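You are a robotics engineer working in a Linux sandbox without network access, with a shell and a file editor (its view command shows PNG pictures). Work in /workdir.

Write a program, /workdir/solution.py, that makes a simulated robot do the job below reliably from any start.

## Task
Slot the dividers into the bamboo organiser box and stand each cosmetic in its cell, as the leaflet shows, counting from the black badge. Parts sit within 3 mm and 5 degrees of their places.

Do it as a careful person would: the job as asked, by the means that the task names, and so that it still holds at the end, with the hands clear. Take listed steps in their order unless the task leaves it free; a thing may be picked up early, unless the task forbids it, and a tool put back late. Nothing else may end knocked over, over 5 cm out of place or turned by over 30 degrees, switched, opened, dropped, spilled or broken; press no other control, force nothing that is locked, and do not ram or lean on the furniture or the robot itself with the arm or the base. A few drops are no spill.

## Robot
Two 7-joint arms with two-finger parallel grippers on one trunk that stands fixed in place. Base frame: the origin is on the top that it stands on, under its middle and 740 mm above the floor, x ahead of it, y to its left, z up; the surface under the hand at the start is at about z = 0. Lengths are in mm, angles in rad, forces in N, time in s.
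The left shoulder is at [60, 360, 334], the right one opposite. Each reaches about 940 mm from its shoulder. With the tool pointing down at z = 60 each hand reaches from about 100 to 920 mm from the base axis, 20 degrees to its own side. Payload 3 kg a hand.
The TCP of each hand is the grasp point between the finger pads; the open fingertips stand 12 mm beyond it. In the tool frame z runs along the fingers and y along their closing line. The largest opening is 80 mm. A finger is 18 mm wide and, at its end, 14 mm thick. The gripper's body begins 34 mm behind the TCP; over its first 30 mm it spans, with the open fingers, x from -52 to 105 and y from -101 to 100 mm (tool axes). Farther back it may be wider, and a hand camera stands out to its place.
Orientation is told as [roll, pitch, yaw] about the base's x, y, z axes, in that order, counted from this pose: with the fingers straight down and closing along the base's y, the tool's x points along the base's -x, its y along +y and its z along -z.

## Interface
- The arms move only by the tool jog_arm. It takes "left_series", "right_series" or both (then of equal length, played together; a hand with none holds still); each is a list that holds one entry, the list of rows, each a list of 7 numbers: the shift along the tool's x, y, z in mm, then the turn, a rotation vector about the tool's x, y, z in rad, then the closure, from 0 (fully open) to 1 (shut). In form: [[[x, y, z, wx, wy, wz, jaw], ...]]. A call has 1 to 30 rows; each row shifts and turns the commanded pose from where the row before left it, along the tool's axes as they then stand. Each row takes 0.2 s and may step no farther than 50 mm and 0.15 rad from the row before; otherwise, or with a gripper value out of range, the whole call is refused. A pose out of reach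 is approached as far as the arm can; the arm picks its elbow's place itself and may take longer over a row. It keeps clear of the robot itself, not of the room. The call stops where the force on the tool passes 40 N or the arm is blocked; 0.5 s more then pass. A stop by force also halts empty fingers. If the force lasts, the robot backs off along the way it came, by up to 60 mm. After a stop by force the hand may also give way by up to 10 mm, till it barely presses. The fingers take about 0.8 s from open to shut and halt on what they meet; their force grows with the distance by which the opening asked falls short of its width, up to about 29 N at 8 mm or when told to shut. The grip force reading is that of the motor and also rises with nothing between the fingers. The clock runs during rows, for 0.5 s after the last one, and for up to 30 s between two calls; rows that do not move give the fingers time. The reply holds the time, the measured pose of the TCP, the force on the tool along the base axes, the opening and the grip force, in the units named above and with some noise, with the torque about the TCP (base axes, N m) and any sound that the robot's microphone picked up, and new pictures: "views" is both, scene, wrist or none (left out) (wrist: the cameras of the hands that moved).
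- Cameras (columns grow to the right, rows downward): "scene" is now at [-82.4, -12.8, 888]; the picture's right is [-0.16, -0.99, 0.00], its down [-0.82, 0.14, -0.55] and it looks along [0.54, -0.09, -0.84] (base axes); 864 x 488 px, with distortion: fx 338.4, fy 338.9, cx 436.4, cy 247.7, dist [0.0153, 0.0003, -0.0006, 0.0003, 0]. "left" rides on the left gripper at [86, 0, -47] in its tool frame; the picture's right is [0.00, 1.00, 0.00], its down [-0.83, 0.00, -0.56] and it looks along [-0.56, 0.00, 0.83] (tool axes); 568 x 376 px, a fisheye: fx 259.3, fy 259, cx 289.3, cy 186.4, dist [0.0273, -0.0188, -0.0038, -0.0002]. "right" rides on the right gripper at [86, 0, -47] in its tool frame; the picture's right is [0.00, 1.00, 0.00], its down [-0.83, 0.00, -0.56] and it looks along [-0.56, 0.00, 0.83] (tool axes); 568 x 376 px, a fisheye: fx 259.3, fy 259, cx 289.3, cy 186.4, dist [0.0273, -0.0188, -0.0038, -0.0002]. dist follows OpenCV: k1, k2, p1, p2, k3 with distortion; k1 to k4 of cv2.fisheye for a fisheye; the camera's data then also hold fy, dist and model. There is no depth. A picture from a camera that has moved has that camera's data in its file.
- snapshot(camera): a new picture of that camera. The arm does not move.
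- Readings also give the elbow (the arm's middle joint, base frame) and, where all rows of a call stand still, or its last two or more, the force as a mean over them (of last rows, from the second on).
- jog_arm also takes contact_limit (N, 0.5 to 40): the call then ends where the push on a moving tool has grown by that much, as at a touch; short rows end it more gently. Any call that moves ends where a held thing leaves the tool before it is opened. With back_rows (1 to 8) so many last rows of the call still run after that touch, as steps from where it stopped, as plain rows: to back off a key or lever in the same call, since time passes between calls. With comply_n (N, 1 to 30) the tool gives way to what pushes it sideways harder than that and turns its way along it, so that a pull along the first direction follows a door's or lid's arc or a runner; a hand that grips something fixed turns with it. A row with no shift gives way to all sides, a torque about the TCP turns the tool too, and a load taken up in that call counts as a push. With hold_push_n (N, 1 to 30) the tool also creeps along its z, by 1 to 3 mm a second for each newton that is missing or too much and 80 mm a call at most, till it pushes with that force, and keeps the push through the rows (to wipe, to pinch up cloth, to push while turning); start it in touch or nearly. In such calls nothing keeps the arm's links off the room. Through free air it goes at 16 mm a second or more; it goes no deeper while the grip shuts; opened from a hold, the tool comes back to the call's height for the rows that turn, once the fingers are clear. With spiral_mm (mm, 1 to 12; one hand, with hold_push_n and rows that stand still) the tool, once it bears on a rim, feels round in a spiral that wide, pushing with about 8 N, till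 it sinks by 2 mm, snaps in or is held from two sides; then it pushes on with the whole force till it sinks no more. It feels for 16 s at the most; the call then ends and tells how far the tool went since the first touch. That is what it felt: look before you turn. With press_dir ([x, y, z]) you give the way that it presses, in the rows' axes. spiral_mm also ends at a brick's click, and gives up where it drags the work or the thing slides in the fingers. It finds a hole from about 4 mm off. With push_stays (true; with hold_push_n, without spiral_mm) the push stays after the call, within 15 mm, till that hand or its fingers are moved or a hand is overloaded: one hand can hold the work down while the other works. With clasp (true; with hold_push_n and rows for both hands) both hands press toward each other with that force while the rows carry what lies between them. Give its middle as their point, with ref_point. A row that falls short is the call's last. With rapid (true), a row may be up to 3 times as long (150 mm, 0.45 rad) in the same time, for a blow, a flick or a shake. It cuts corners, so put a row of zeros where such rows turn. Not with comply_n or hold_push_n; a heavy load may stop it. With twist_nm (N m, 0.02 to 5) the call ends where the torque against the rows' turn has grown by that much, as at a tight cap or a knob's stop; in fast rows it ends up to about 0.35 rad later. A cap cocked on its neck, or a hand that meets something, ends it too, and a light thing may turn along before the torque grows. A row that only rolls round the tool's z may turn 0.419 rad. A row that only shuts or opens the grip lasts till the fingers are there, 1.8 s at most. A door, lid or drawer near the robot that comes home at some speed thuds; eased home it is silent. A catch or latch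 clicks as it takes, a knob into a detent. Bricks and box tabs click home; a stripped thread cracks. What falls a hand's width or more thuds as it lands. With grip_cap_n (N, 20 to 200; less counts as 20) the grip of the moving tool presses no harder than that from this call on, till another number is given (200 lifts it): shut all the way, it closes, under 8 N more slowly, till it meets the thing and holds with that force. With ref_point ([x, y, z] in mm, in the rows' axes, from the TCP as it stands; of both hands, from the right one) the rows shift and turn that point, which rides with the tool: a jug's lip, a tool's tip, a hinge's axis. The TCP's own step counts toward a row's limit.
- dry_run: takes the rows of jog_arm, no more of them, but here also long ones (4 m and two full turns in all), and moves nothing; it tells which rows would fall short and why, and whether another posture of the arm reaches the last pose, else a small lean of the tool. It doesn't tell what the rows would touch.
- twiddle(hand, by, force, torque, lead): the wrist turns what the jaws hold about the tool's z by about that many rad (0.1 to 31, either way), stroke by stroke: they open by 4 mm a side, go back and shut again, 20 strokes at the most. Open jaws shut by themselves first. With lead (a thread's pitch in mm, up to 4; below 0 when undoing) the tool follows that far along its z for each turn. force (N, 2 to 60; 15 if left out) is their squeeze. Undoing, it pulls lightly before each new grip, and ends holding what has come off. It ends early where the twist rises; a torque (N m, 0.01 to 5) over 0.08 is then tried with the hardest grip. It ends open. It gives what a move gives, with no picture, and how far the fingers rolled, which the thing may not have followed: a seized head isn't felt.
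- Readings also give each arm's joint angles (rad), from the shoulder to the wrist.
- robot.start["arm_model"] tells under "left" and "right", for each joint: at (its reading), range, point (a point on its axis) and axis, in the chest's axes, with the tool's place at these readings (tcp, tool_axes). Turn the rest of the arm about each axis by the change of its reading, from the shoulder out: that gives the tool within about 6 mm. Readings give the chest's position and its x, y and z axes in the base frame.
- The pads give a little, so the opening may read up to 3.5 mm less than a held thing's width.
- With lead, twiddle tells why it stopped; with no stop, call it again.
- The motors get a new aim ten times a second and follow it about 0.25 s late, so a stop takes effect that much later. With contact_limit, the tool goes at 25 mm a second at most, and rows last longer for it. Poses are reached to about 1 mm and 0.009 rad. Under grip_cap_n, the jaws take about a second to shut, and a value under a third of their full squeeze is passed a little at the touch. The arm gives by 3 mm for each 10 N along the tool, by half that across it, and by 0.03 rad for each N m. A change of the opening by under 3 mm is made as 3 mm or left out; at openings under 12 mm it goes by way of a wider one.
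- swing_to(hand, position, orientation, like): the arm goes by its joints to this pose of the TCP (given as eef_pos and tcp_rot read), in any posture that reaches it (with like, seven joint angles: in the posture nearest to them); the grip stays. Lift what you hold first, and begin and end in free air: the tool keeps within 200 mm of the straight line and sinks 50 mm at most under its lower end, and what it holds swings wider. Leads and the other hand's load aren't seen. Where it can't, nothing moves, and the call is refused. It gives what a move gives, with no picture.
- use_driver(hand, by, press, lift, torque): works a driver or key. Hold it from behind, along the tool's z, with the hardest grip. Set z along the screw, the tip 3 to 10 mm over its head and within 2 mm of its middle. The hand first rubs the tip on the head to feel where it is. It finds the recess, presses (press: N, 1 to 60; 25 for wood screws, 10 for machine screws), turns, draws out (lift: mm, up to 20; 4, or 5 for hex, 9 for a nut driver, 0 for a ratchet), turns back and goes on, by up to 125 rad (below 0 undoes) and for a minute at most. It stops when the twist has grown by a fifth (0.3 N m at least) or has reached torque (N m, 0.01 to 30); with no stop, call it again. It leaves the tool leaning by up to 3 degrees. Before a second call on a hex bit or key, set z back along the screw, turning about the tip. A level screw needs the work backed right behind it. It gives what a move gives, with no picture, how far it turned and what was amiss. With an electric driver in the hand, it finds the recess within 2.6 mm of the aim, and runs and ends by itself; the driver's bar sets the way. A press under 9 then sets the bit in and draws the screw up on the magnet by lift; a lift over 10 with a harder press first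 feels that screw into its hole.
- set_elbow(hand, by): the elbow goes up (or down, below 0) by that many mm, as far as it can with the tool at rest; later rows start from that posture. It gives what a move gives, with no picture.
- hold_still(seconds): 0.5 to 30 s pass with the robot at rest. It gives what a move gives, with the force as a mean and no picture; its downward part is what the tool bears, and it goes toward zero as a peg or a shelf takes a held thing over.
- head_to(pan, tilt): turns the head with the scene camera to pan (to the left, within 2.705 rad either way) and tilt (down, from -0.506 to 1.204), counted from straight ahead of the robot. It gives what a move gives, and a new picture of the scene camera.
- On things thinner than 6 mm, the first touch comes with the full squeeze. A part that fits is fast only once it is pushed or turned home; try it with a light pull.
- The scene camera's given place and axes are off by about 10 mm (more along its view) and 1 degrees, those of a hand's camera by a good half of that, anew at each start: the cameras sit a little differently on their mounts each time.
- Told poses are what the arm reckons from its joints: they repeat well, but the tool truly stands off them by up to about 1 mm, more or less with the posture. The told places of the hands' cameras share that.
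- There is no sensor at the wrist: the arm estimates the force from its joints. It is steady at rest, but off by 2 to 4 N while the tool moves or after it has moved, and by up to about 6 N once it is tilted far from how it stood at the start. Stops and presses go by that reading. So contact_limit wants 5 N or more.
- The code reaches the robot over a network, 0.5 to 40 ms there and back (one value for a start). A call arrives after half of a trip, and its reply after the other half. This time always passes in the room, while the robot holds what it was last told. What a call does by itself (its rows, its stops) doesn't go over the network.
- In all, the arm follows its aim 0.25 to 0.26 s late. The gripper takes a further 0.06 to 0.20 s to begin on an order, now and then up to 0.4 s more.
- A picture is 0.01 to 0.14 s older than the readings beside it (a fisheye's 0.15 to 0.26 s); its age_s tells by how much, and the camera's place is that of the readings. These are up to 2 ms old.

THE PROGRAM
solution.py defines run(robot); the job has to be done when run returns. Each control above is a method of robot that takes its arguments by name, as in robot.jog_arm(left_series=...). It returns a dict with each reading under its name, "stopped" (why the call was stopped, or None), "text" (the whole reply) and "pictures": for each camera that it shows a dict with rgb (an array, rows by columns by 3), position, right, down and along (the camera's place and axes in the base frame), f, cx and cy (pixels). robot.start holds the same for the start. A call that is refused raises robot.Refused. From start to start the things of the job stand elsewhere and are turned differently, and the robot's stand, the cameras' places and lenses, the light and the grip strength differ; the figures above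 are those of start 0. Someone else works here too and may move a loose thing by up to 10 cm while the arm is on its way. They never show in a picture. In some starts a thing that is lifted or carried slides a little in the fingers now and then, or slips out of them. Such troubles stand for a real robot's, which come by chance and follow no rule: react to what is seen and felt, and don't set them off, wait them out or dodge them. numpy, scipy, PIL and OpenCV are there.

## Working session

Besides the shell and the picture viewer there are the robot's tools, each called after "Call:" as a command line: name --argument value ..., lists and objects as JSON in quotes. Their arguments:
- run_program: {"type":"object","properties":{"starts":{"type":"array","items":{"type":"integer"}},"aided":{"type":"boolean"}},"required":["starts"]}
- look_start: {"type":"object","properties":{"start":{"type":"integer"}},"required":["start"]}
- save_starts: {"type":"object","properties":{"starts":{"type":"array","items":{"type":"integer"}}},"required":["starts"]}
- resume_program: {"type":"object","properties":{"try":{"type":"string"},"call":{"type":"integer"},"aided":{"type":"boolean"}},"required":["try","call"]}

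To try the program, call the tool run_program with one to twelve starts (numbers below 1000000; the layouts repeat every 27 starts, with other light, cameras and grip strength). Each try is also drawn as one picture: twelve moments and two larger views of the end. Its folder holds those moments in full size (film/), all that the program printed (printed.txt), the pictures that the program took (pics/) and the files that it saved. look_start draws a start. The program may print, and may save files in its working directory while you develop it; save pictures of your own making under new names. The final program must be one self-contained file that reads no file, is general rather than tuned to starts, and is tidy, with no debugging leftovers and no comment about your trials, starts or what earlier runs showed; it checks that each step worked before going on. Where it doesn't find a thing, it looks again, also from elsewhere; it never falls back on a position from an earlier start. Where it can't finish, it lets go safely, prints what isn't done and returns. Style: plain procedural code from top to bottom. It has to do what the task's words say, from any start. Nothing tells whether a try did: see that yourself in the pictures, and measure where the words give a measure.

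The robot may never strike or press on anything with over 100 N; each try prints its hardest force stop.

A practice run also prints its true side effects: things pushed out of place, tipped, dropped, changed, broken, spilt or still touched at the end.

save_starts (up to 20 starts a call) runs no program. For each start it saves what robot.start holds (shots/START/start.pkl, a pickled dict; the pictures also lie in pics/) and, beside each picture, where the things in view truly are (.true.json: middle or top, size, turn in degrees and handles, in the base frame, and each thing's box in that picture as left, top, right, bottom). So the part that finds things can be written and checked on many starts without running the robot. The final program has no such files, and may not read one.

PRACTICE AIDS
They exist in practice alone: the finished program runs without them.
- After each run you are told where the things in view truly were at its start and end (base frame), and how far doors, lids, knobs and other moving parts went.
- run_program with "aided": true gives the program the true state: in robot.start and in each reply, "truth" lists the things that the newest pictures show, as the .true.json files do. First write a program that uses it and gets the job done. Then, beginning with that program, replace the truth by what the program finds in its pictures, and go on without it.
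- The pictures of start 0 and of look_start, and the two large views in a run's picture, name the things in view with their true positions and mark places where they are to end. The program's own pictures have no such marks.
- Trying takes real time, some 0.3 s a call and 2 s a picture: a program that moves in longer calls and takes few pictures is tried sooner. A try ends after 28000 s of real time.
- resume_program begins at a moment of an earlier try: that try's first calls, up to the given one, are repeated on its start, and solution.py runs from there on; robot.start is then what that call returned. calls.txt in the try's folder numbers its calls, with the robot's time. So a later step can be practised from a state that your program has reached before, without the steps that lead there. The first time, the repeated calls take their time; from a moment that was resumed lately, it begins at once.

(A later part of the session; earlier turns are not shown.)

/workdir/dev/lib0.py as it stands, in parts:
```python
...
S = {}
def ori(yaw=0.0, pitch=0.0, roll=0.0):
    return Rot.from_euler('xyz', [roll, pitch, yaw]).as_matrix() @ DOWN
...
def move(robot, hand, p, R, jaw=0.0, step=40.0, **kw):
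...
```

```bash
cd /workdir; ls runs/004_start0 runs/004_start0/pics; cat > dev/mont.py <<'E'
import sys,cv2,numpy as np
def mont(ims,cols,out,scale=1):
    ims=[cv2.resize(i,None,fx=scale,fy=scale,interpolation=cv2.INTER_CUBIC if scale>1 else cv2.INTER_AREA) for i in ims]
    h=max(i.shape[0] for i in ims);w=max(i.shape[1] for i in ims)
    rows=(len(ims)+cols-1)//cols
    g=np.zeros((h*rows,w*cols,3),np.uint8)
    for k,i in enumerate(ims):
        if i.ndim==2: i=cv2.cvtColor(i,cv2.COLOR_GRAY2BGR)
        g[k//cols*h:k//cols*h+i.shape[0],k%cols*w:k%cols*w+i.shape[1]]=i
    cv2.imwrite(out,g)
if __name__=='__main__':
    mont([cv2.imread(f) for f in sys.argv[4:]],int(sys.argv[2]),sys.argv[1],float(sys.argv[3]))
E
python3 dev/mont.py dev/m.png 3 1 $(ls runs/004_start0/pics/*right.png | tail -10 | head -9); python3 dev/mont.py dev/m2.png 1 2.5 $(ls runs/004_start0/pics/*right.png | tail -1)
```

```text
runs/004_start0:
calls.txt
film
film.png
out.pkl
pics
printed.txt
solution.py

runs/004_start0/pics:
000_left.json
000_left.png
000_right.json
000_right.png
000_scene.json
000_scene.png
003_right.json
003_right.png
006_right.json
006_right.png
008_right.json
008_right.png
010_right.json
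010_right.png
013_right.json
013_right.png
015_right.json
015_right.png
017_right.json
017_right.png
020_right.json
020_right.png
022_right.json
022_right.png
024_right.json
024_right.png
```

View /workdir/dev/m.png

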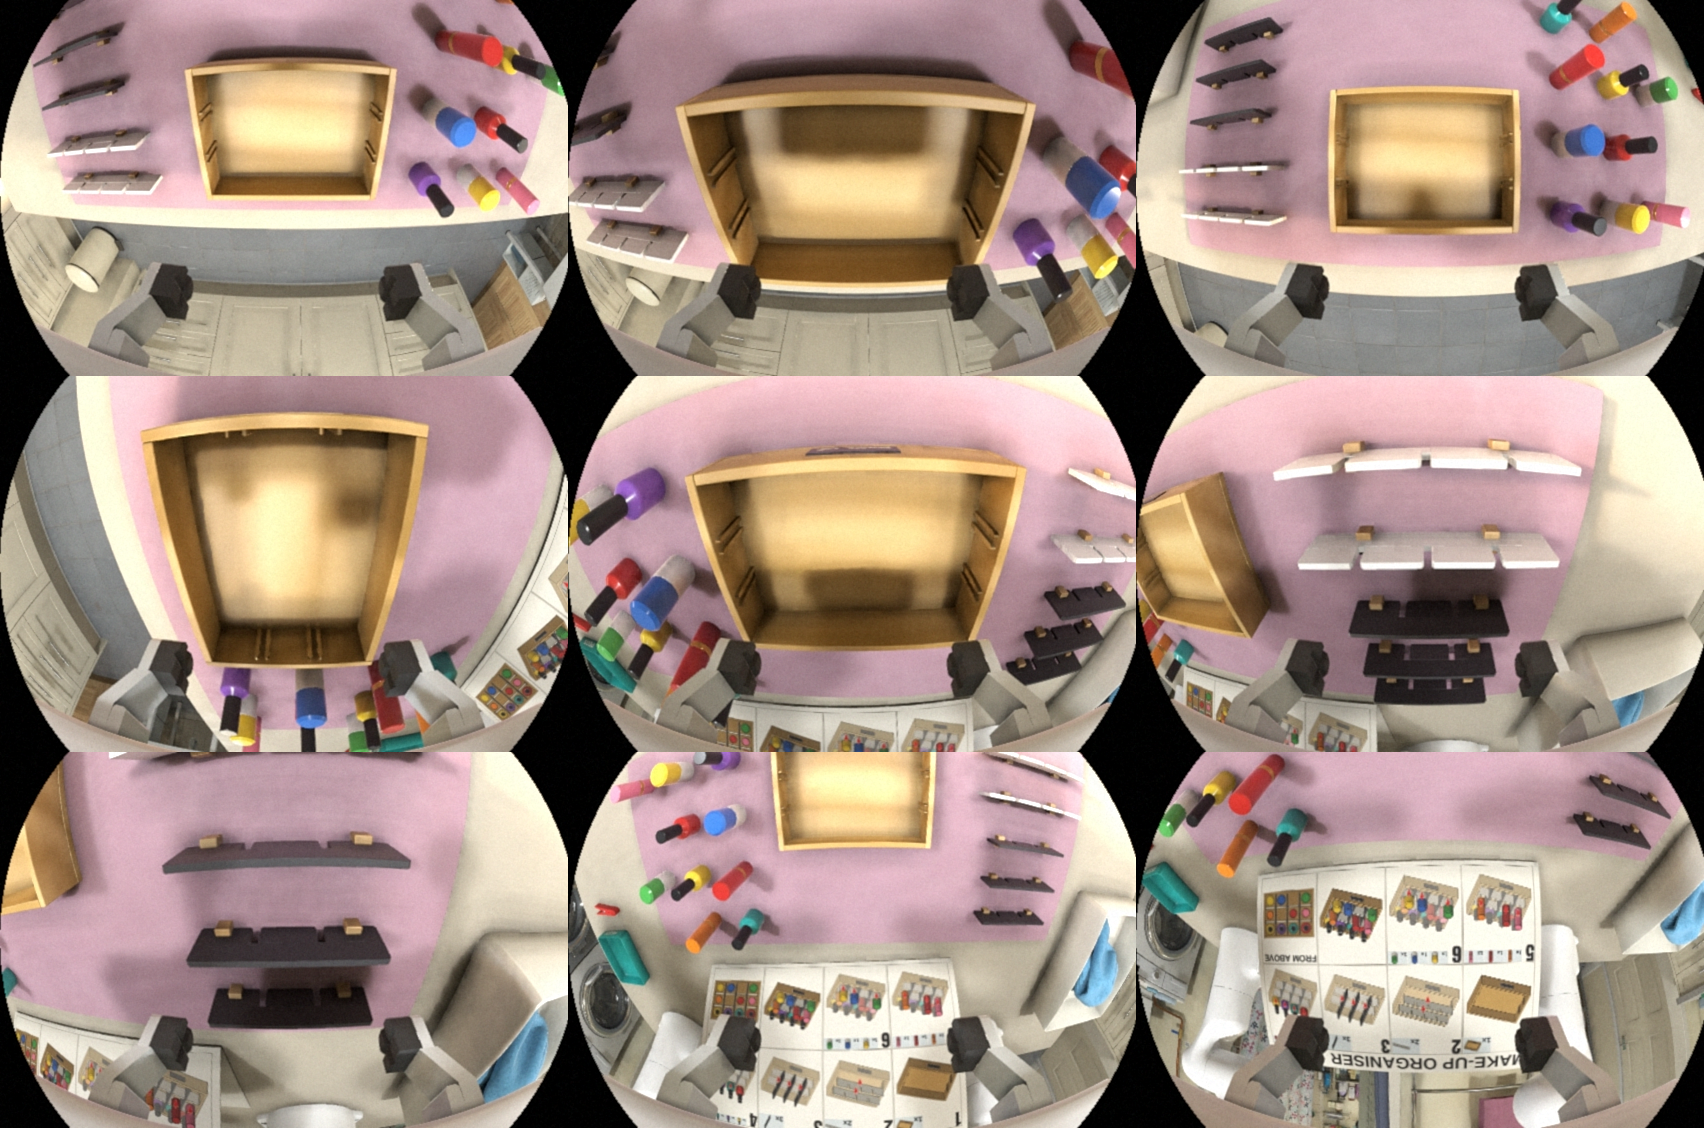

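View /workdir/dev/m2.png

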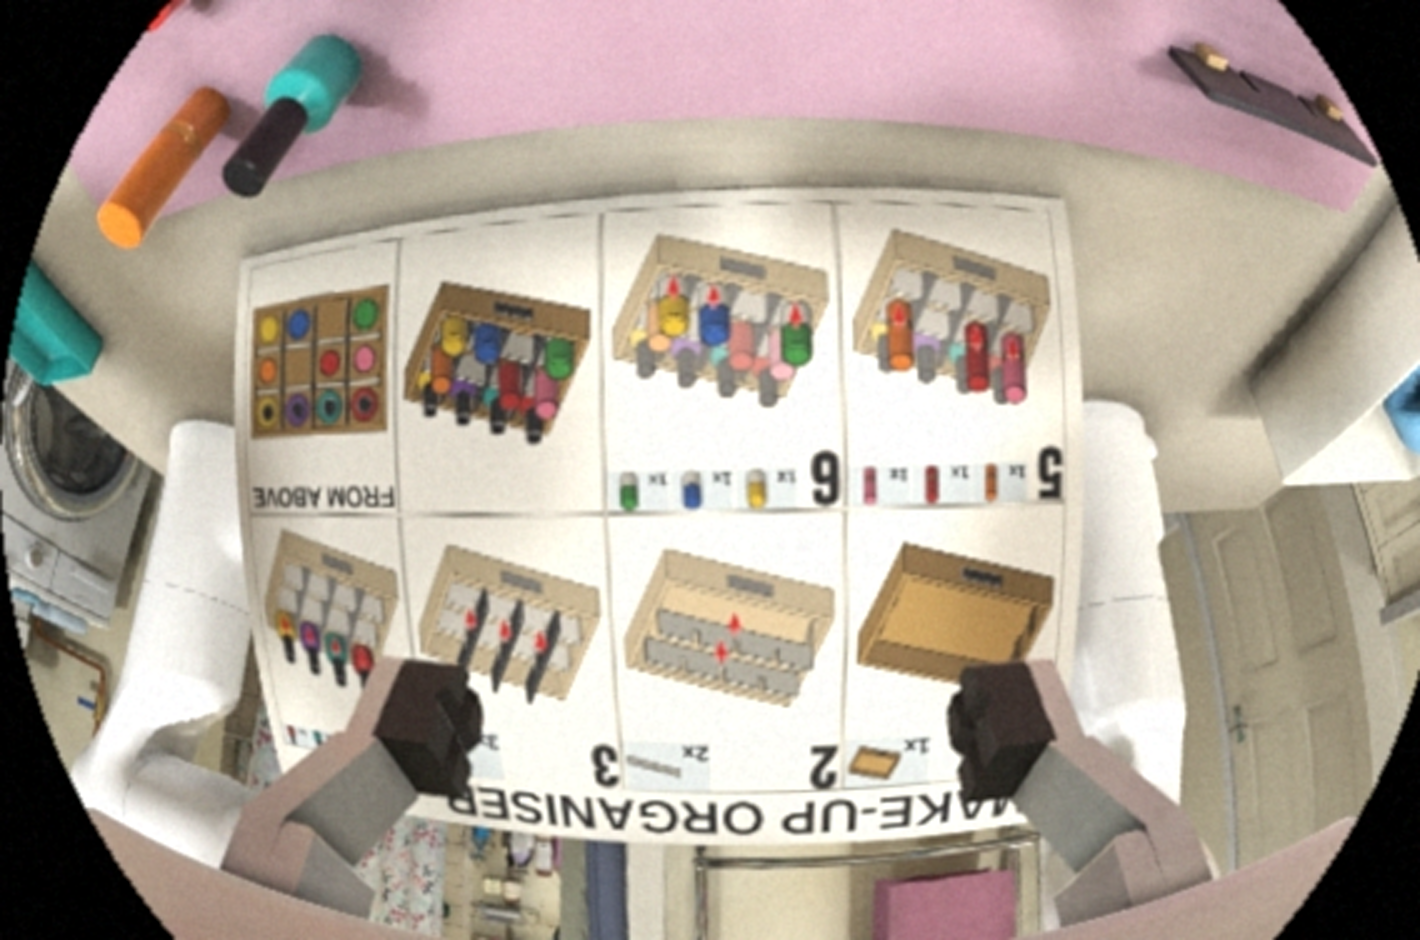

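```bash
cd /workdir; cat dev/lib0.py > solution.py; cat >> solution.py <<'E'
def run(robot):
    S['r'] = robot.start
    out = []
    def shot(h):
        r = robot.snapshot(camera=h); r['state']={k:v for k,v in S['r'].items() if k!='pictures'}; out.append(r); return r
    def jog(h,rows,**kw):
        r=S['r']=robot.jog_arm(**{h+'_series':[rows]},**kw)
        print(rows[0],len(rows),r[h+'_eef_pos'],r[h+'_tcp_rot'],r[h+'_force'],r[h+'_finger_gap'],r[h+'_finger_force'],r['stopped'],r['clock'])
        return r
    move(robot, 'left', [500, 420, 350], ori())
    move(robot, 'right', [565, -330, 120], ori(np.pi/2),0.6)
    for i in range(2): jog('right',[[0,0,0,0,0,0,0.6]])
    for i in range(6): jog('right',[[0.3,0,0,0,0,0,0.6]])
    for i in range(6): jog('right',[[-0.3,0,0,0,0,0,0.6]])
    for i in range(4): jog('right',[[0,0.3,0,0,0,0,0.6]]+[[0,0,0,0,0,0,0.6]]*5)
    for i in range(4): jog('right',[[0,0,0,0,0,0.003,0.6]])
    for i in range(4): jog('right',[[0,0,0,0,0,-0.003,0.6]])
    move(robot, 'right', [565, -330, 70], ori(np.pi/2),0.6); shot('right')
    move(robot, 'right', [565, -330, 40], ori(np.pi/2),0.6,10); shot('right')
    jog('right',[[0,0,0,0,0,0,1]]); shot('right')
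    move(robot, 'right', [565, -330, 100], ori(np.pi/2),1,10); shot('right')
    move(robot, 'right', [565, -150, 200], ori(0),1); shot('right')
    move(robot, 'left', [565, 10, 200], ori(-np.pi/2,-0.9),0); shot('left')
    move(robot, 'left', [565, -70, 210], ori(-np.pi/2,-1.0),0); shot('left')
    move(robot, 'left', [565, 30, 210], ori(-np.pi/2,-1.0),0)
    move(robot, 'right', [565, -150, 200], ori(np.pi/2),1); shot('left')
    move(robot, 'left', [565, -30, 230], ori(-np.pi/2,-1.0),0); shot('left')
    move(robot, 'left', [500, 420, 350], ori())
    move(robot, 'right', [580, -100, 100], ori(np.pi/2),1); shot('right')
    move(robot, 'right', [580, -100, 86], ori(np.pi/2),1,5); shot('right')
    for i in range(2): move(robot, 'right', [580, -100, 86], ori(np.pi/2),1,5)
    for i in range(16): 
        r=jog('right',[[0,0,3,0,0,0,1]],contact_limit=6)
        if r['stopped']: print(r['text']); break
    shot('right')
    jog('right',[[0,0,0,0,0,0,0.8]]); shot('right')
    move(robot, 'right', [580, -100, 86], ori(np.pi/2),0.8,10); shot('right')
    print(S['r']['text'])
    pickle.dump(out, open('out.pkl', 'wb'))
E
```

```text
(no output)
```

Call:
run_program --starts '[0]' --aided true

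```text
start 0: the program ran to its end; ended at 68 s after 73 calls; force stops 0; side effects: none; picture: runs/005_start0/film.png
truly, at the start (base frame, mm): bamboo organiser box middle [560.0, -100.0, 29.0], turned 90.0 degrees; long divider middle [620.0, -330.0, 26.0], turned 90.0 degrees; long divider middle [565.0, -330.0, 26.0], turned 90.0 degrees; short divider middle [505.0, -330.0, 26.0], turned 90.0 degrees; short divider middle [450.0, -330.0, 26.0], turned 90.0 degrees; short divider middle [395.0, -330.0, 26.0], turned 90.0 degrees; nail varnish middle [540.0, 120.0, 45.0], turned 90.0 degrees; nail varnish middle [390.0, 50.0, 45.0], turned 90.0 degrees; nail varnish middle [615.0, 50.0, 45.0], turned 90.0 degrees; nail varnish middle [465.0, 120.0, 45.0], turned 90.0 degrees; lipstick tube middle [615.0, 190.0, 46.0], turned 90.0 degrees; lipstick tube middle [465.0, 50.0, 46.0], turned 90.0 degrees; lipstick tube middle [390.0, 120.0, 46.0], turned 90.0 degrees; balm stick middle [465.0, 190.0, 39.0], turned 90.0 degrees; balm stick middle [540.0, 50.0, 39.0], turned 90.0 degrees; balm stick middle [615.0, 120.0, 39.0], turned 90.0 degrees
truly, at the end (base frame, mm): bamboo organiser box middle [560.0, -100.0, 29.0], turned 90.0 degrees; long divider middle [620.0, -330.0, 26.0], turned 90.0 degrees; long divider middle [580.0, -100.0, 32.0], turned 90.0 degrees; short divider middle [505.0, -330.0, 26.0], turned 90.0 degrees; short divider middle [450.0, -330.0, 26.0], turned 90.0 degrees; short divider middle [395.0, -330.0, 26.0], turned 90.0 degrees; nail varnish middle [540.0, 120.0, 45.0], turned 90.0 degrees; nail varnish middle [390.0, 50.0, 45.0], turned 90.0 degrees; nail varnish middle [615.0, 50.0, 45.0], turned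 90.0 degrees; nail varnish middle [465.0, 120.0, 45.0], turned 90.0 degrees; lipstick tube middle [615.0, 190.0, 46.0], turned 90.0 degrees; lipstick tube middle [465.0, 50.0, 46.0], turned 90.0 degrees; lipstick tube middle [390.0, 120.0, 46.0], turned 90.0 degrees; balm stick middle [465.0, 190.0, 39.0], turned 90.0 degrees; balm stick middle [540.0, 50.0, 39.0], turned 90.0 degrees; balm stick middle [615.0, 120.0, 39.0], turned 90.0 degrees
 3.6 29.5 None 63.0
[0, 0, 3, 0, 0, 0, 1] 1 [579.9, -100.2, 50.2] [0.002, 0.002, 1.574] [0.9, -0.1, 1.7] 3.6 29.0 None 63.7
[0, 0, 3, 0, 0, 0, 1] 1 [580.2, -100.5, 47.3] [0.002, 0.002, 1.574] [-0.7, -0.2, 0.1] 3.6 29.4 None 64.4
[0, 0, 3, 0, 0, 0, 1] 1 [580.2, -100.6, 46.0] [0.002, 0.002, 1.574] [2.1, 0.2, -1.3] 3.6 29.4 stopped in row 1 (right hand): the force on the tool changed by as much as was asked; the commanded pose now lies on the row's line, as far along as the tool got 65.4
clock: 65.4
left_eef_pos: [499.1, 420.1, 347.9]
left_tcp_rot: [-0.004, -0.001, 0.003]
left_force: [0.5, 0.6, 0.7]
left_wrist_torque: [-0.2, -0.1, -0.12]
left_finger_gap: 80.0
left_finger_force: 0.1
left_joint angles: [-0.061, -0.328, -0.072, 2.381, -0.021, 1.087, -0.115]
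left_elbow: [36.2, 364.2, 660.0]
right_eef_pos: [580.2, -100.6, 46.0]
right_tcp_rot: [0.002, 0.002, 1.574]
right_force: [2.1, 0.2, -1.3]
right_wrist_torque: [-0.02, 0.1, 0.01]
right_finger_gap: 3.6
right_finger_force: 29.4
right_joint angles: [0.354, 0.579, 0.103, 2.077, -0.12, 0.494, -1.03]
right_elbow: [284.1, -268.2, 553.9]
right joints allow a turn about the tool's z of: [3.84, -3.142]
chest position: [0.0, -0.1, 334.1]
chest axes: [[1.0, 0.0, 0.0], [0.0, 1.0, 0.0], [0.0, 0.0, 1.0]]
head pan, tilt: [-0.164, 0.988]
stopped in row 1 (right hand): the force on the tool changed by as much as was asked; the commanded pose now lies on the row's line, as far along as the tool got
[0, 0, 0, 0, 0, 0, 0.8] 1 [580.2, -100.6, 45.9] [0.002, 0.002, 1.574] [2.0, 0.2, -1.3] 15.6 0.0 None 66.4
right [ 580 -100   86] err [-0.3  0.8  0.2] [-0.002   0.     -0.0058] None [0.342, 0.489, 0.119, 2.098, -0.105, 0.562, -1.028] [2.5, 0.6, -1.7] 67.9
clock: 67.9
left_eef_pos: [499.1, 420.1, 347.9]
left_tcp_rot: [-0.004, -0.001, 0.003]
left_force: [0.5, 0.6, 0.7]
left_wrist_torque: [-0.19, -0.09, -0.12]
left_finger_gap: 80.0
left_finger_force: 0.0
left_joint angles: [-0.061, -0.328, -0.072, 2.381, -0.021, 1.087, -0.115]
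left_elbow: [36.2, 364.2, 660.0]
right_eef_pos: [579.7, -99.2, 86.2]
right_tcp_rot: [0.0, 0.002, 1.565]
right_force: [2.5, 0.6, -1.7]
right_wrist_torque: [0.01, 0.27, 0.08]
right_finger_gap: 15.6
right_finger_force: 0.0
right_joint angles: [0.342, 0.489, 0.119, 2.098, -0.105, 0.562, -1.028]
right_elbow: [264.0, -277.0, 575.1]
right joints allow a turn about the tool's z of: [3.84, -3.142]
chest position: [0.0, -0.1, 334.1]
chest axes: [[1.0, 0.0, 0.0], [0.0, 1.0, 0.0], [0.0, 0.0, 1.0]]
head pan, tilt: [-0.164, 0.988]
```

```bash
cd /workdir; head -56 runs/005_start0/printed.txt | cut -c1-170;  python3 dev/mont.py dev/m.png 3 1 $(ls runs/005_start0/pics/*.png | tail -12)
```

```text
left [500 420 350] err [ 0.8 -0.2  0.5] [0. 0. 0.] None [-0.026, -0.325, -0.101, 2.37, -0.037, 1.096, -0.106] [0.9, 0.2, -0.4] 2.7
right [ 565 -330  120] err [-0.3 -0.2 -0.9] [0.002  0.004  0.0032] None [-0.012, 0.248, 0.068, 2.379, -0.03, 0.518, -1.496] [2.9, -0.2, 0.3] 5.8
[0, 0, 0, 0, 0, 0, 0.6] 1 [564.9, -330.0, 119.5] [0.003, -0.002, 1.571] [1.9, 0.2, -0.2] 31.6 0.0 None 6.5
[0, 0, 0, 0, 0, 0, 0.6] 1 [564.9, -330.0, 119.6] [0.003, -0.002, 1.571] [2.0, 0.2, -0.1] 31.6 0.0 None 7.3
[0.3, 0, 0, 0, 0, 0, 0.6] 1 [564.9, -330.0, 119.6] [0.003, -0.002, 1.571] [2.1, 0.2, -0.2] 31.6 0.0 None 8.0
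[0.3, 0, 0, 0, 0, 0, 0.6] 1 [564.9, -330.0, 119.6] [0.003, -0.002, 1.571] [2.0, 0.2, -0.2] 31.6 0.0 None 8.7
[0.3, 0, 0, 0, 0, 0, 0.6] 1 [564.7, -331.2, 119.6] [0.003, -0.002, 1.571] [1.6, 2.2, 0.5] 31.6 0.0 None 9.4
[0.3, 0, 0, 0, 0, 0, 0.6] 1 [564.8, -331.2, 119.6] [0.003, -0.002, 1.571] [1.6, 2.2, 0.5] 31.6 0.1 None 10.2
[0.3, 0, 0, 0, 0, 0, 0.6] 1 [564.8, -331.2, 119.6] [0.003, -0.002, 1.571] [1.6, 2.2, 0.4] 31.6 0.1 None 10.9
[0.3, 0, 0, 0, 0, 0, 0.6] 1 [564.8, -331.2, 119.6] [0.003, -0.002, 1.571] [1.6, 2.3, 0.5] 31.6 0.0 None 11.6
[-0.3, 0, 0, 0, 0, 0, 0.6] 1 [564.8, -331.2, 119.6] [0.003, -0.002, 1.571] [1.5, 2.2, 0.5] 31.6 0.1 None 12.3
[-0.3, 0, 0, 0, 0, 0, 0.6] 1 [564.8, -331.2, 119.6] [0.003, -0.002, 1.571] [1.5, 2.3, 0.5] 31.6 0.0 None 13.1
[-0.3, 0, 0, 0, 0, 0, 0.6] 1 [564.8, -331.2, 119.6] [0.003, -0.002, 1.571] [1.5, 2.3, 0.5] 31.6 0.1 None 13.8
[-0.3, 0, 0, 0, 0, 0, 0.6] 1 [564.8, -331.2, 119.6] [0.003, -0.002, 1.571] [1.6, 2.2, 0.5] 31.6 0.0 None 14.5
[-0.3, 0, 0, 0, 0, 0, 0.6] 1 [565.0, -330.3, 119.7] [0.003, -0.002, 1.571] [2.3, 1.4, -0.5] 31.6 0.0 None 15.2
[-0.3, 0, 0, 0, 0, 0, 0.6] 1 [565.0, -330.3, 119.6] [0.003, -0.002, 1.571] [2.2, 1.5, -0.5] 31.6 0.1 None 16.0
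[0, 0.3, 0, 0, 0, 0, 0.6] 6 [565.0, -330.3, 119.7] [0.003, -0.002, 1.571] [2.2, 1.4, -0.5] 31.6 0.1 None 17.7
[0, 0.3, 0, 0, 0, 0, 0.6] 6 [565.0, -330.3, 119.7] [0.003, -0.002, 1.571] [2.2, 1.5, -0.5] 31.6 0.0 None 19.4
[0, 0.3, 0, 0, 0, 0, 0.6] 6 [564.0, -330.1, 119.5] [0.003, -0.002, 1.571] [2.1, 0.0, -0.3] 31.6 0.1 None 21.1
[0, 0.3, 0, 0, 0, 0, 0.6] 6 [564.0, -330.1, 119.5] [0.003, -0.002, 1.571] [2.1, 0.0, -0.4] 31.6 0.0 None 22.9
[0, 0, 0, 0, 0, 0.003, 0.6] 1 [564.0, -330.1, 119.5] [0.003, -0.002, 1.571] [2.1, 0.0, -0.4] 31.6 0.1 None 23.6
[0, 0, 0, 0, 0, 0.003, 0.6] 1 [564.0, -330.1, 119.5] [0.004, -0.002, 1.562] [2.9, -0.4, -1.0] 31.6 0.1 None 24.3
[0, 0, 0, 0, 0, 0.003, 0.6] 1 [564.0, -330.1, 119.5] [0.004, -0.002, 1.562] [2.9, -0.3, -1.0] 31.6 0.0 None 25.0
[0, 0, 0, 0, 0, 0.003, 0.6] 1 [564.0, -330.1, 119.5] [0.004, -0.002, 1.562] [2.9, -0.4, -1.0] 31.6 0.1 None 25.8
[0, 0, 0, 0, 0, -0.003, 0.6] 1 [564.0, -330.1, 119.5] [0.004, -0.002, 1.562] [2.9, -0.4, -1.1] 31.6 0.0 None 26.5
[0, 0, 0, 0, 0, -0.003, 0.6] 1 [564.0, -330.1, 119.5] [0.004, -0.002, 1.562] [3.0, -0.3, -0.9] 31.6 0.0 None 27.2
[0, 0, 0, 0, 0, -0.003, 0.6] 1 [564.0, -330.1, 119.5] [0.004, -0.002, 1.562] [2.9, -0.3, -1.0] 31.6 0.0 None 27.9
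[0, 0, 0, 0, 0, -0.003, 0.6] 1 [563.9, -330.1, 119.9] [0.003, -0.002, 1.571] [1.6, 1.6, -1.5] 31.6 0.0 None 28.7
right [ 565 -330   70] err [0.1 0.3 0.1] [ 0.     -0.003   0.0002] None [-0.005, 0.374, 0.058, 2.368, -0.054, 0.396, -1.473] [1.1, -0.9, 0.1] 29.6
right [ 565 -330   40] err [ 0.2 -0.5  0.2] [ 0.     -0.003   0.0002] None [-0.002, 0.454, 0.051, 2.351, -0.066, 0.333, -1.464] [0.9, -1.1, -1.2] 30.9
[0, 0, 0, 0, 0, 0, 1] 1 [565.1, -330.3, 40.0] [-0.003, 0.0, 1.571] [1.0, -1.1, -1.1] 3.8 28.7 None 32.1
right [ 565 -330  100] err [-0.1 -0.8  0.6] [0.002  0.004  0.0002] None [-0.023, 0.295, 0.075, 2.375, -0.044, 0.476, -1.482] [2.7, 0.2, -1.9] 34.1
right [ 565 -150  200] err [ 0.9  1.4 -0.9] [-0.003 -0.004  0.004] None [0.387, 0.178, 0.009, 2.211, -0.007, 0.749, 0.398] [2.2, -0.6, -1.8] 37.2
left [565  10 200] err [-0.5  0.5 -0.9] [0.003  0.0044 0.0053] None [0.524, 0.312, -0.056, 2.129, 1.398, 0.799, -2.196] [1.6, 1.0, 1.9] 41.3
left [565 -70 210] err [1.9 5.3 0.8] [-0.0161 -0.0095  0.001 ] None [0.546, 0.394, 0.023, 2.009, 1.545, 0.789, -2.238] [1.6, 13.5, 1.1] 42.5
left [565  30 210] err [-1.9 -5.2  1.1] [ 0.015   0.0049 -0.0037] None [0.452, 0.284, -0.037, 2.159, 1.445, 0.888, -2.265] [1.5, 0.9, 1.6] 43.8
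right [ 565 -150  200] err [ 0.  -0.7 -0.1] [-0.     -0.003  -0.0108] None [0.239, 0.175, 0.155, 2.218, -0.042, 0.747, -1.136] [1.5, -0.2, -0.4] 46.9
left [565 -30 230] err [0.1 0.1 0.5] [ 0.      0.0022 -0.0036] None [0.553, 0.312, -0.045, 2.077, 1.484, 0.843, -2.199] [0.8, 0.5, 2.6] 47.9
left [500 420 350] err [-1.5  0.8 -1.3] [-0.004 -0.001  0.002] None [-0.061, -0.332, -0.072, 2.381, -0.023, 1.089, -0.117] [-0.3, 1.0, 0.1] 51.2
right [ 580 -100  100] err [-0.1  1.   0.6] [-0.002   0.     -0.0028] None [0.349, 0.457, 0.115, 2.1, -0.094, 0.59, -1.037] [2.1, -0.7, -0.8] 52.4
right [ 580 -100   86] err [-0.1 -0.6 -0.7] [-0.002   0.002  -0.0048] None [0.347, 0.489, 0.112, 2.098, -0.099, 0.562, -1.035] [2.4, 0.5, 1.2] 53.5
right [ 580 -100   86] err [0.1 0.3 0.5] [0.007  0.     0.0032] None [0.34, 0.487, 0.119, 2.1, -0.093, 0.557, -1.049] [1.8, -0.8, 0.2] 54.3
right [ 580 -100   86] err [-0.2 -0.5  0.3] [-0.002   0.002   0.0032] None [0.346, 0.487, 0.113, 2.098, -0.101, 0.564, -1.042] [3.8, 0.3, -0.3] 55.0
[0, 0, 3, 0, 0, 0, 1] 1 [579.6, -100.2, 83.0] [0.002, 0.002, 1.574] [0.9, 1.2, -1.5] 3.6 28.9 None 55.7
[0, 0, 3, 0, 0, 0, 1] 1 [579.3, -100.4, 79.6] [0.002, 0.002, 1.574] [2.8, -0.2, 0.4] 3.6 29.4 None 56.4
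[0, 0, 3, 0, 0, 0, 1] 1 [579.5, -100.4, 77.1] [0.002, 0.002, 1.574] [2.1, 0.5, 0.9] 3.6 28.8 None 57.2
[0, 0, 3, 0, 0, 0, 1] 1 [579.6, -100.7, 74.2] [0.002, 0.001, 1.573] [1.5, -0.3, 0.0] 3.6 28.2 None 57.9
[0, 0, 3, 0, 0, 0, 1] 1 [579.9, -100.4, 71.3] [0.002, 0.002, 1.574] [3.0, 0.9, 1.6] 3.6 29.4 None 58.6
[0, 0, 3, 0, 0, 0, 1] 1 [579.9, -100.3, 68.3] [0.002, 0.002, 1.574] [1.5, 1.9, 1.8] 3.6 29.0 None 59.3
[0, 0, 3, 0, 0, 0, 1] 1 [580.0, -100.4, 64.7] [0.002, 0.002, 1.574] [3.4, -0.2, -0.7] 3.6 28.4 None 60.1
[0, 0, 3, 0, 0, 0, 1] 1 [580.1, -100.3, 62.0] [0.002, 0.002, 1.574] [1.3, -1.0, 0.3] 3.6 29.2 None 60.8
[0, 0, 3, 0, 0, 0, 1] 1 [580.1, -100.4, 59.3] [0.002, 0.002, 1.574] [0.9, 0.3, -0.4] 3.6 29.4 None 61.5
[0, 0, 3, 0, 0, 0, 1] 1 [580.2, -100.5, 56.1] [0.002, 0.002, 1.574] [0.6, 0.0, 1.0] 3.6 29.3 None 62.2
[0, 0, 3, 0, 0, 0, 1] 1 [580.0, -100.4, 52.9] [0.002, 0.002, 1.574] [-1.2, 1.7, -0.9] 3.6 29.5 None 63.0
[0, 0, 3, 0, 0, 0, 1] 1 [579.9, -100.2, 50.2] [0.002, 0.002, 1.574] [0.9, -0.1, 1.7] 3.6 29.0 None 63.7
[0, 0, 3, 0, 0, 0, 1] 1 [580.2, -100.5, 47.3] [0.002, 0.002, 1.574] [-0.7, -0.2, 0.1] 3.6 29.4 None 64.4
```

View /workdir/dev/m.png

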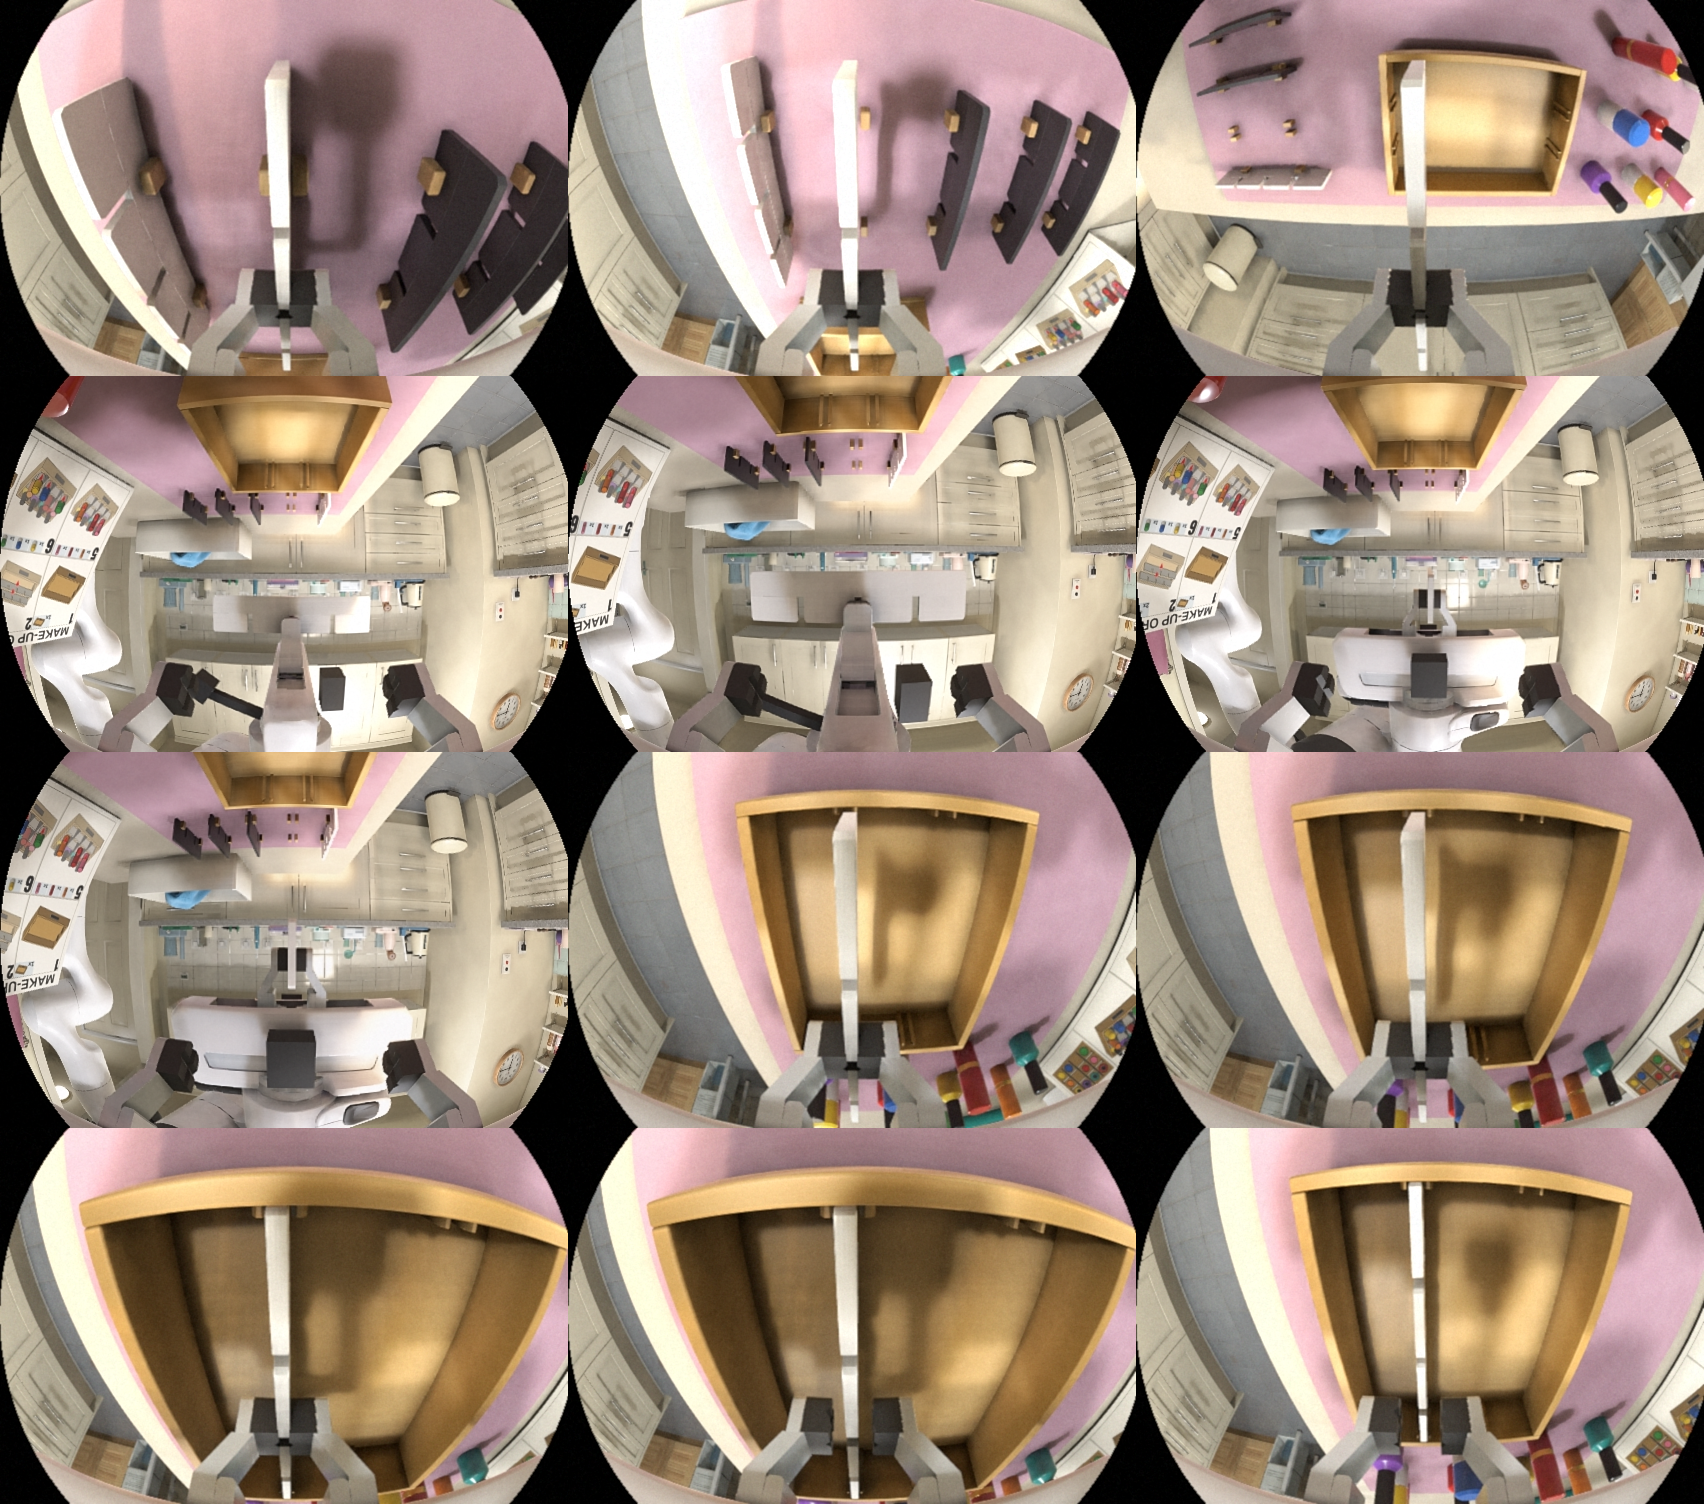

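```bash
cd /workdir; cat > dev/lib1.py <<'E'
import numpy as np, cv2, pickle
from scipy.spatial.transform import Rotation as Rot
DOWN = np.diag([-1.0, 1.0, -1.0])
S = {}
def ori(yaw=0.0, pitch=0.0, roll=0.0):
    return Rot.from_euler('xyz', [roll, pitch, yaw]).as_matrix() @ DOWN
def pose(r, hand):
    return np.array(r[hand + '_eef_pos'], float), Rot.from_euler('xyz', r[hand + '_tcp_rot']).as_matrix() @ DOWN
def init(robot):
    S['robot']=robot; S['r']=robot.start; S['out']=[]
    for h in ('left','right'):
        S[h]=dict(p=np.array(robot.start[h+'_eef_pos']),a=np.zeros(3),gap=80.)
def move(h,p=None,yaw=None,pitch=0.,roll=0.,gap=None,step=40.,still=0,**kw):
    A=S[h]; p=A['p'] if p is None else np.array(p,float)
    a=A['a'] if yaw is None else np.array([yaw,pitch,roll])
    if gap is not None: A['gap']=gap
    n=max(1,int(np.ceil(np.linalg.norm(p-A['p'])/step)),int(np.ceil(np.abs(a-A['a']).sum()/0.14)))
    way=[(A['p']+(p-A['p'])*i/n,ori(*(A['a']+(a-A['a'])*i/n))) for i in range(n+1)]
    way+=[way[-1]]*still
    rows=[[*map(float,R0.T@(p1-p0)),*map(float,Rot.from_matrix(R0.T@R1).as_rotvec()),1-A['gap']/80] for (p0,R0),(p1,R1) in zip(way,way[1:])]
    for i in range(0,len(rows),30):
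        r=S['r']=S['robot'].jog_arm(**{h+'_series':[rows[i:i+30]]},**kw)
        if r['stopped']: break
    q,Q=pose(r,h)
    extra=[l for l in r['text'].split('\n') if not l.startswith(('left','right','chest','head','clock'))]
    if r['stopped']:
        d=p-A['p']; t=np.clip((q-A['p'])@d/(d@d),0,1) if d@d>1 else 1
        A['p']=A['p']+d*t; A['a']=A['a']+(a-A['a'])*t
    else: A['p']=p; A['a']=a
    print(r['clock'],h,np.round(p,1),'err',np.round(q-p,1),np.round(Rot.from_matrix(Q@ori(*a).T).as_rotvec(),3),'F',r[h+'_force'],'gap',r[h+'_finger_gap'],r[h+'_finger_force'],extra)
    return r
def shot(h,tag=''):
    r=S['robot'].snapshot(camera=h); r['state']={k:v for k,v in S['r'].items() if k not in('pictures','truth')}; r['tag']=tag; S['out'].append(r); return r
E
cat dev/lib1.py > solution.py; cat >> solution.py <<'E'
def run(robot):
    init(robot)
    try: job(robot)
    finally: pickle.dump(S['out'], open('out.pkl', 'wb'))
def near(r,name,p):
    c=[t for t in r['truth'] if t['name'].startswith(name)]
    if not c: return None
    t=min(c,key=lambda t:np.linalg.norm(np.array(t['centre'])[:len(p)]-p))
    print('   T',r['tag'],t['name'],t['centre'],t['yaw'],t['tilt'])
    return t
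def job(robot):
    move('left',[450,420,330]); move('right',[450,-480,330])
    T=shot('scene','start')['truth']
    box=[t for t in T if 'box' in t['name']][0]
    by=np.radians(box['yaw']); u=np.array([np.cos(by),np.sin(by)]); v=np.array([-u[1],u[0]]); bc=np.array(box['centre'][:2])
    def calib(h,yaws):
        for y,pit,ro,z in zip(yaws,(0.5,0.0,0.4,0.1),(0,0.3,-0.3,0),(130,110,120,170)):
            R=ori(y,pit,ro); cam=R@np.array([86,0,-47])
            move(h,[*(bc-cam[:2]*0.6),z+20],y,pit,ro,still=2); shot(h,'calib')
    calib('right',[0,0.8,1.6,2.8])
    D=[t for t in T if 'divider' in t['name']]
    slots=[(0,-20),(0,20),(0,0),(-40,0),(40,0)]
    h='right'
    for t,s in zip(D,slots):
        y=np.radians(t['yaw']); c=np.array(t['centre'][:2])
        move(h,[*S[h]['p'][:2],130])
        move(h,[*c,130],y,gap=30); move(h,[*c,80],still=1)
        t=near(shot(h,'divhover'),t['name'],c); c=np.array(t['centre'][:2]); y=np.radians(t['yaw'])
        move(h,[*c,80],y); move(h,[*c,41],step=15); move(h,gap=0); move(h,[*c,100],step=20)
        y=by if s[1] else by-np.pi/2
        g=bc+u*s[0]+v*s[1]
        move(h,[*g,100],y); move(h,[*g,88],still=1)
        r=shot(h,'divheld'); near(r,t['name'],[*g,73]); bc=np.array(near(r,'bamboo',g)['centre'][:2]); g=bc+u*s[0]+v*s[1]
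        move(h,[*g,88],still=1)
        move(h,[*g,45],step=5,contact_limit=10)
        move(h,gap=16); move(h,[*g,100],still=1); near(shot(h,'divdone'),t['name'],g)
    move(h,[*S[h]['p'][:2],200],gap=80)
    move(h,[*(bc+u*120+v*150),200],by+np.pi/2-0.3*(by>2),-0.5,still=2); shot(h,'leaflet')
    move(h,[*(bc+u*120+v*100),330],by+np.pi/2-0.3*(by>2))
    move(h,[450,-480,380],0)
    h='left'
    calib(h,[0.8,0,-0.8,-1.6])
    C=[t for t in T if t['name'][:4] in('nail','lips','balm')]
    cells=[(-60,40),(-20,40),(20,40),(60,40),(-60,0),(-20,0),(60,0),(-60,-40),(20,-40),(60,-40)]
    for t,s in zip(C,cells):
        c=np.array(t['centre'][:2]); y=by-np.pi/2-np.pi/4; top=t['size'][2]+8
        move(h,[*c,125],y,gap=55,still=1)
        t=near(shot(h,'coshover'),t['name'],c); c=np.array(t['centre'][:2])
        move(h,[*c,125]); move(h,[*c,top-6],step=15); move(h,gap=0); move(h,[*c,top+85],step=30)
        g=bc+u*s[0]+v*s[1]
        move(h,[*g,top+85]); move(h,[*g,top+45],still=1)
        r=shot(h,'cosheld'); near(r,t['name'],g); bc=np.array(near(r,'bamboo',g)['centre'][:2]); g=bc+u*s[0]+v*s[1]
        move(h,[*g,top-1],step=5,contact_limit=8)
        move(h,gap=S['r'][h+'_finger_gap']+10); move(h,[*g,130],step=20,still=1); near(shot(h,'cosdone'),t['name'],g)
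    move(h,[*bc,200],0,0.3,gap=80,still=1); shot(h,'end')
    move(h,[450,420,330],0); shot('scene','end')
E
```

```text
(no output)
```

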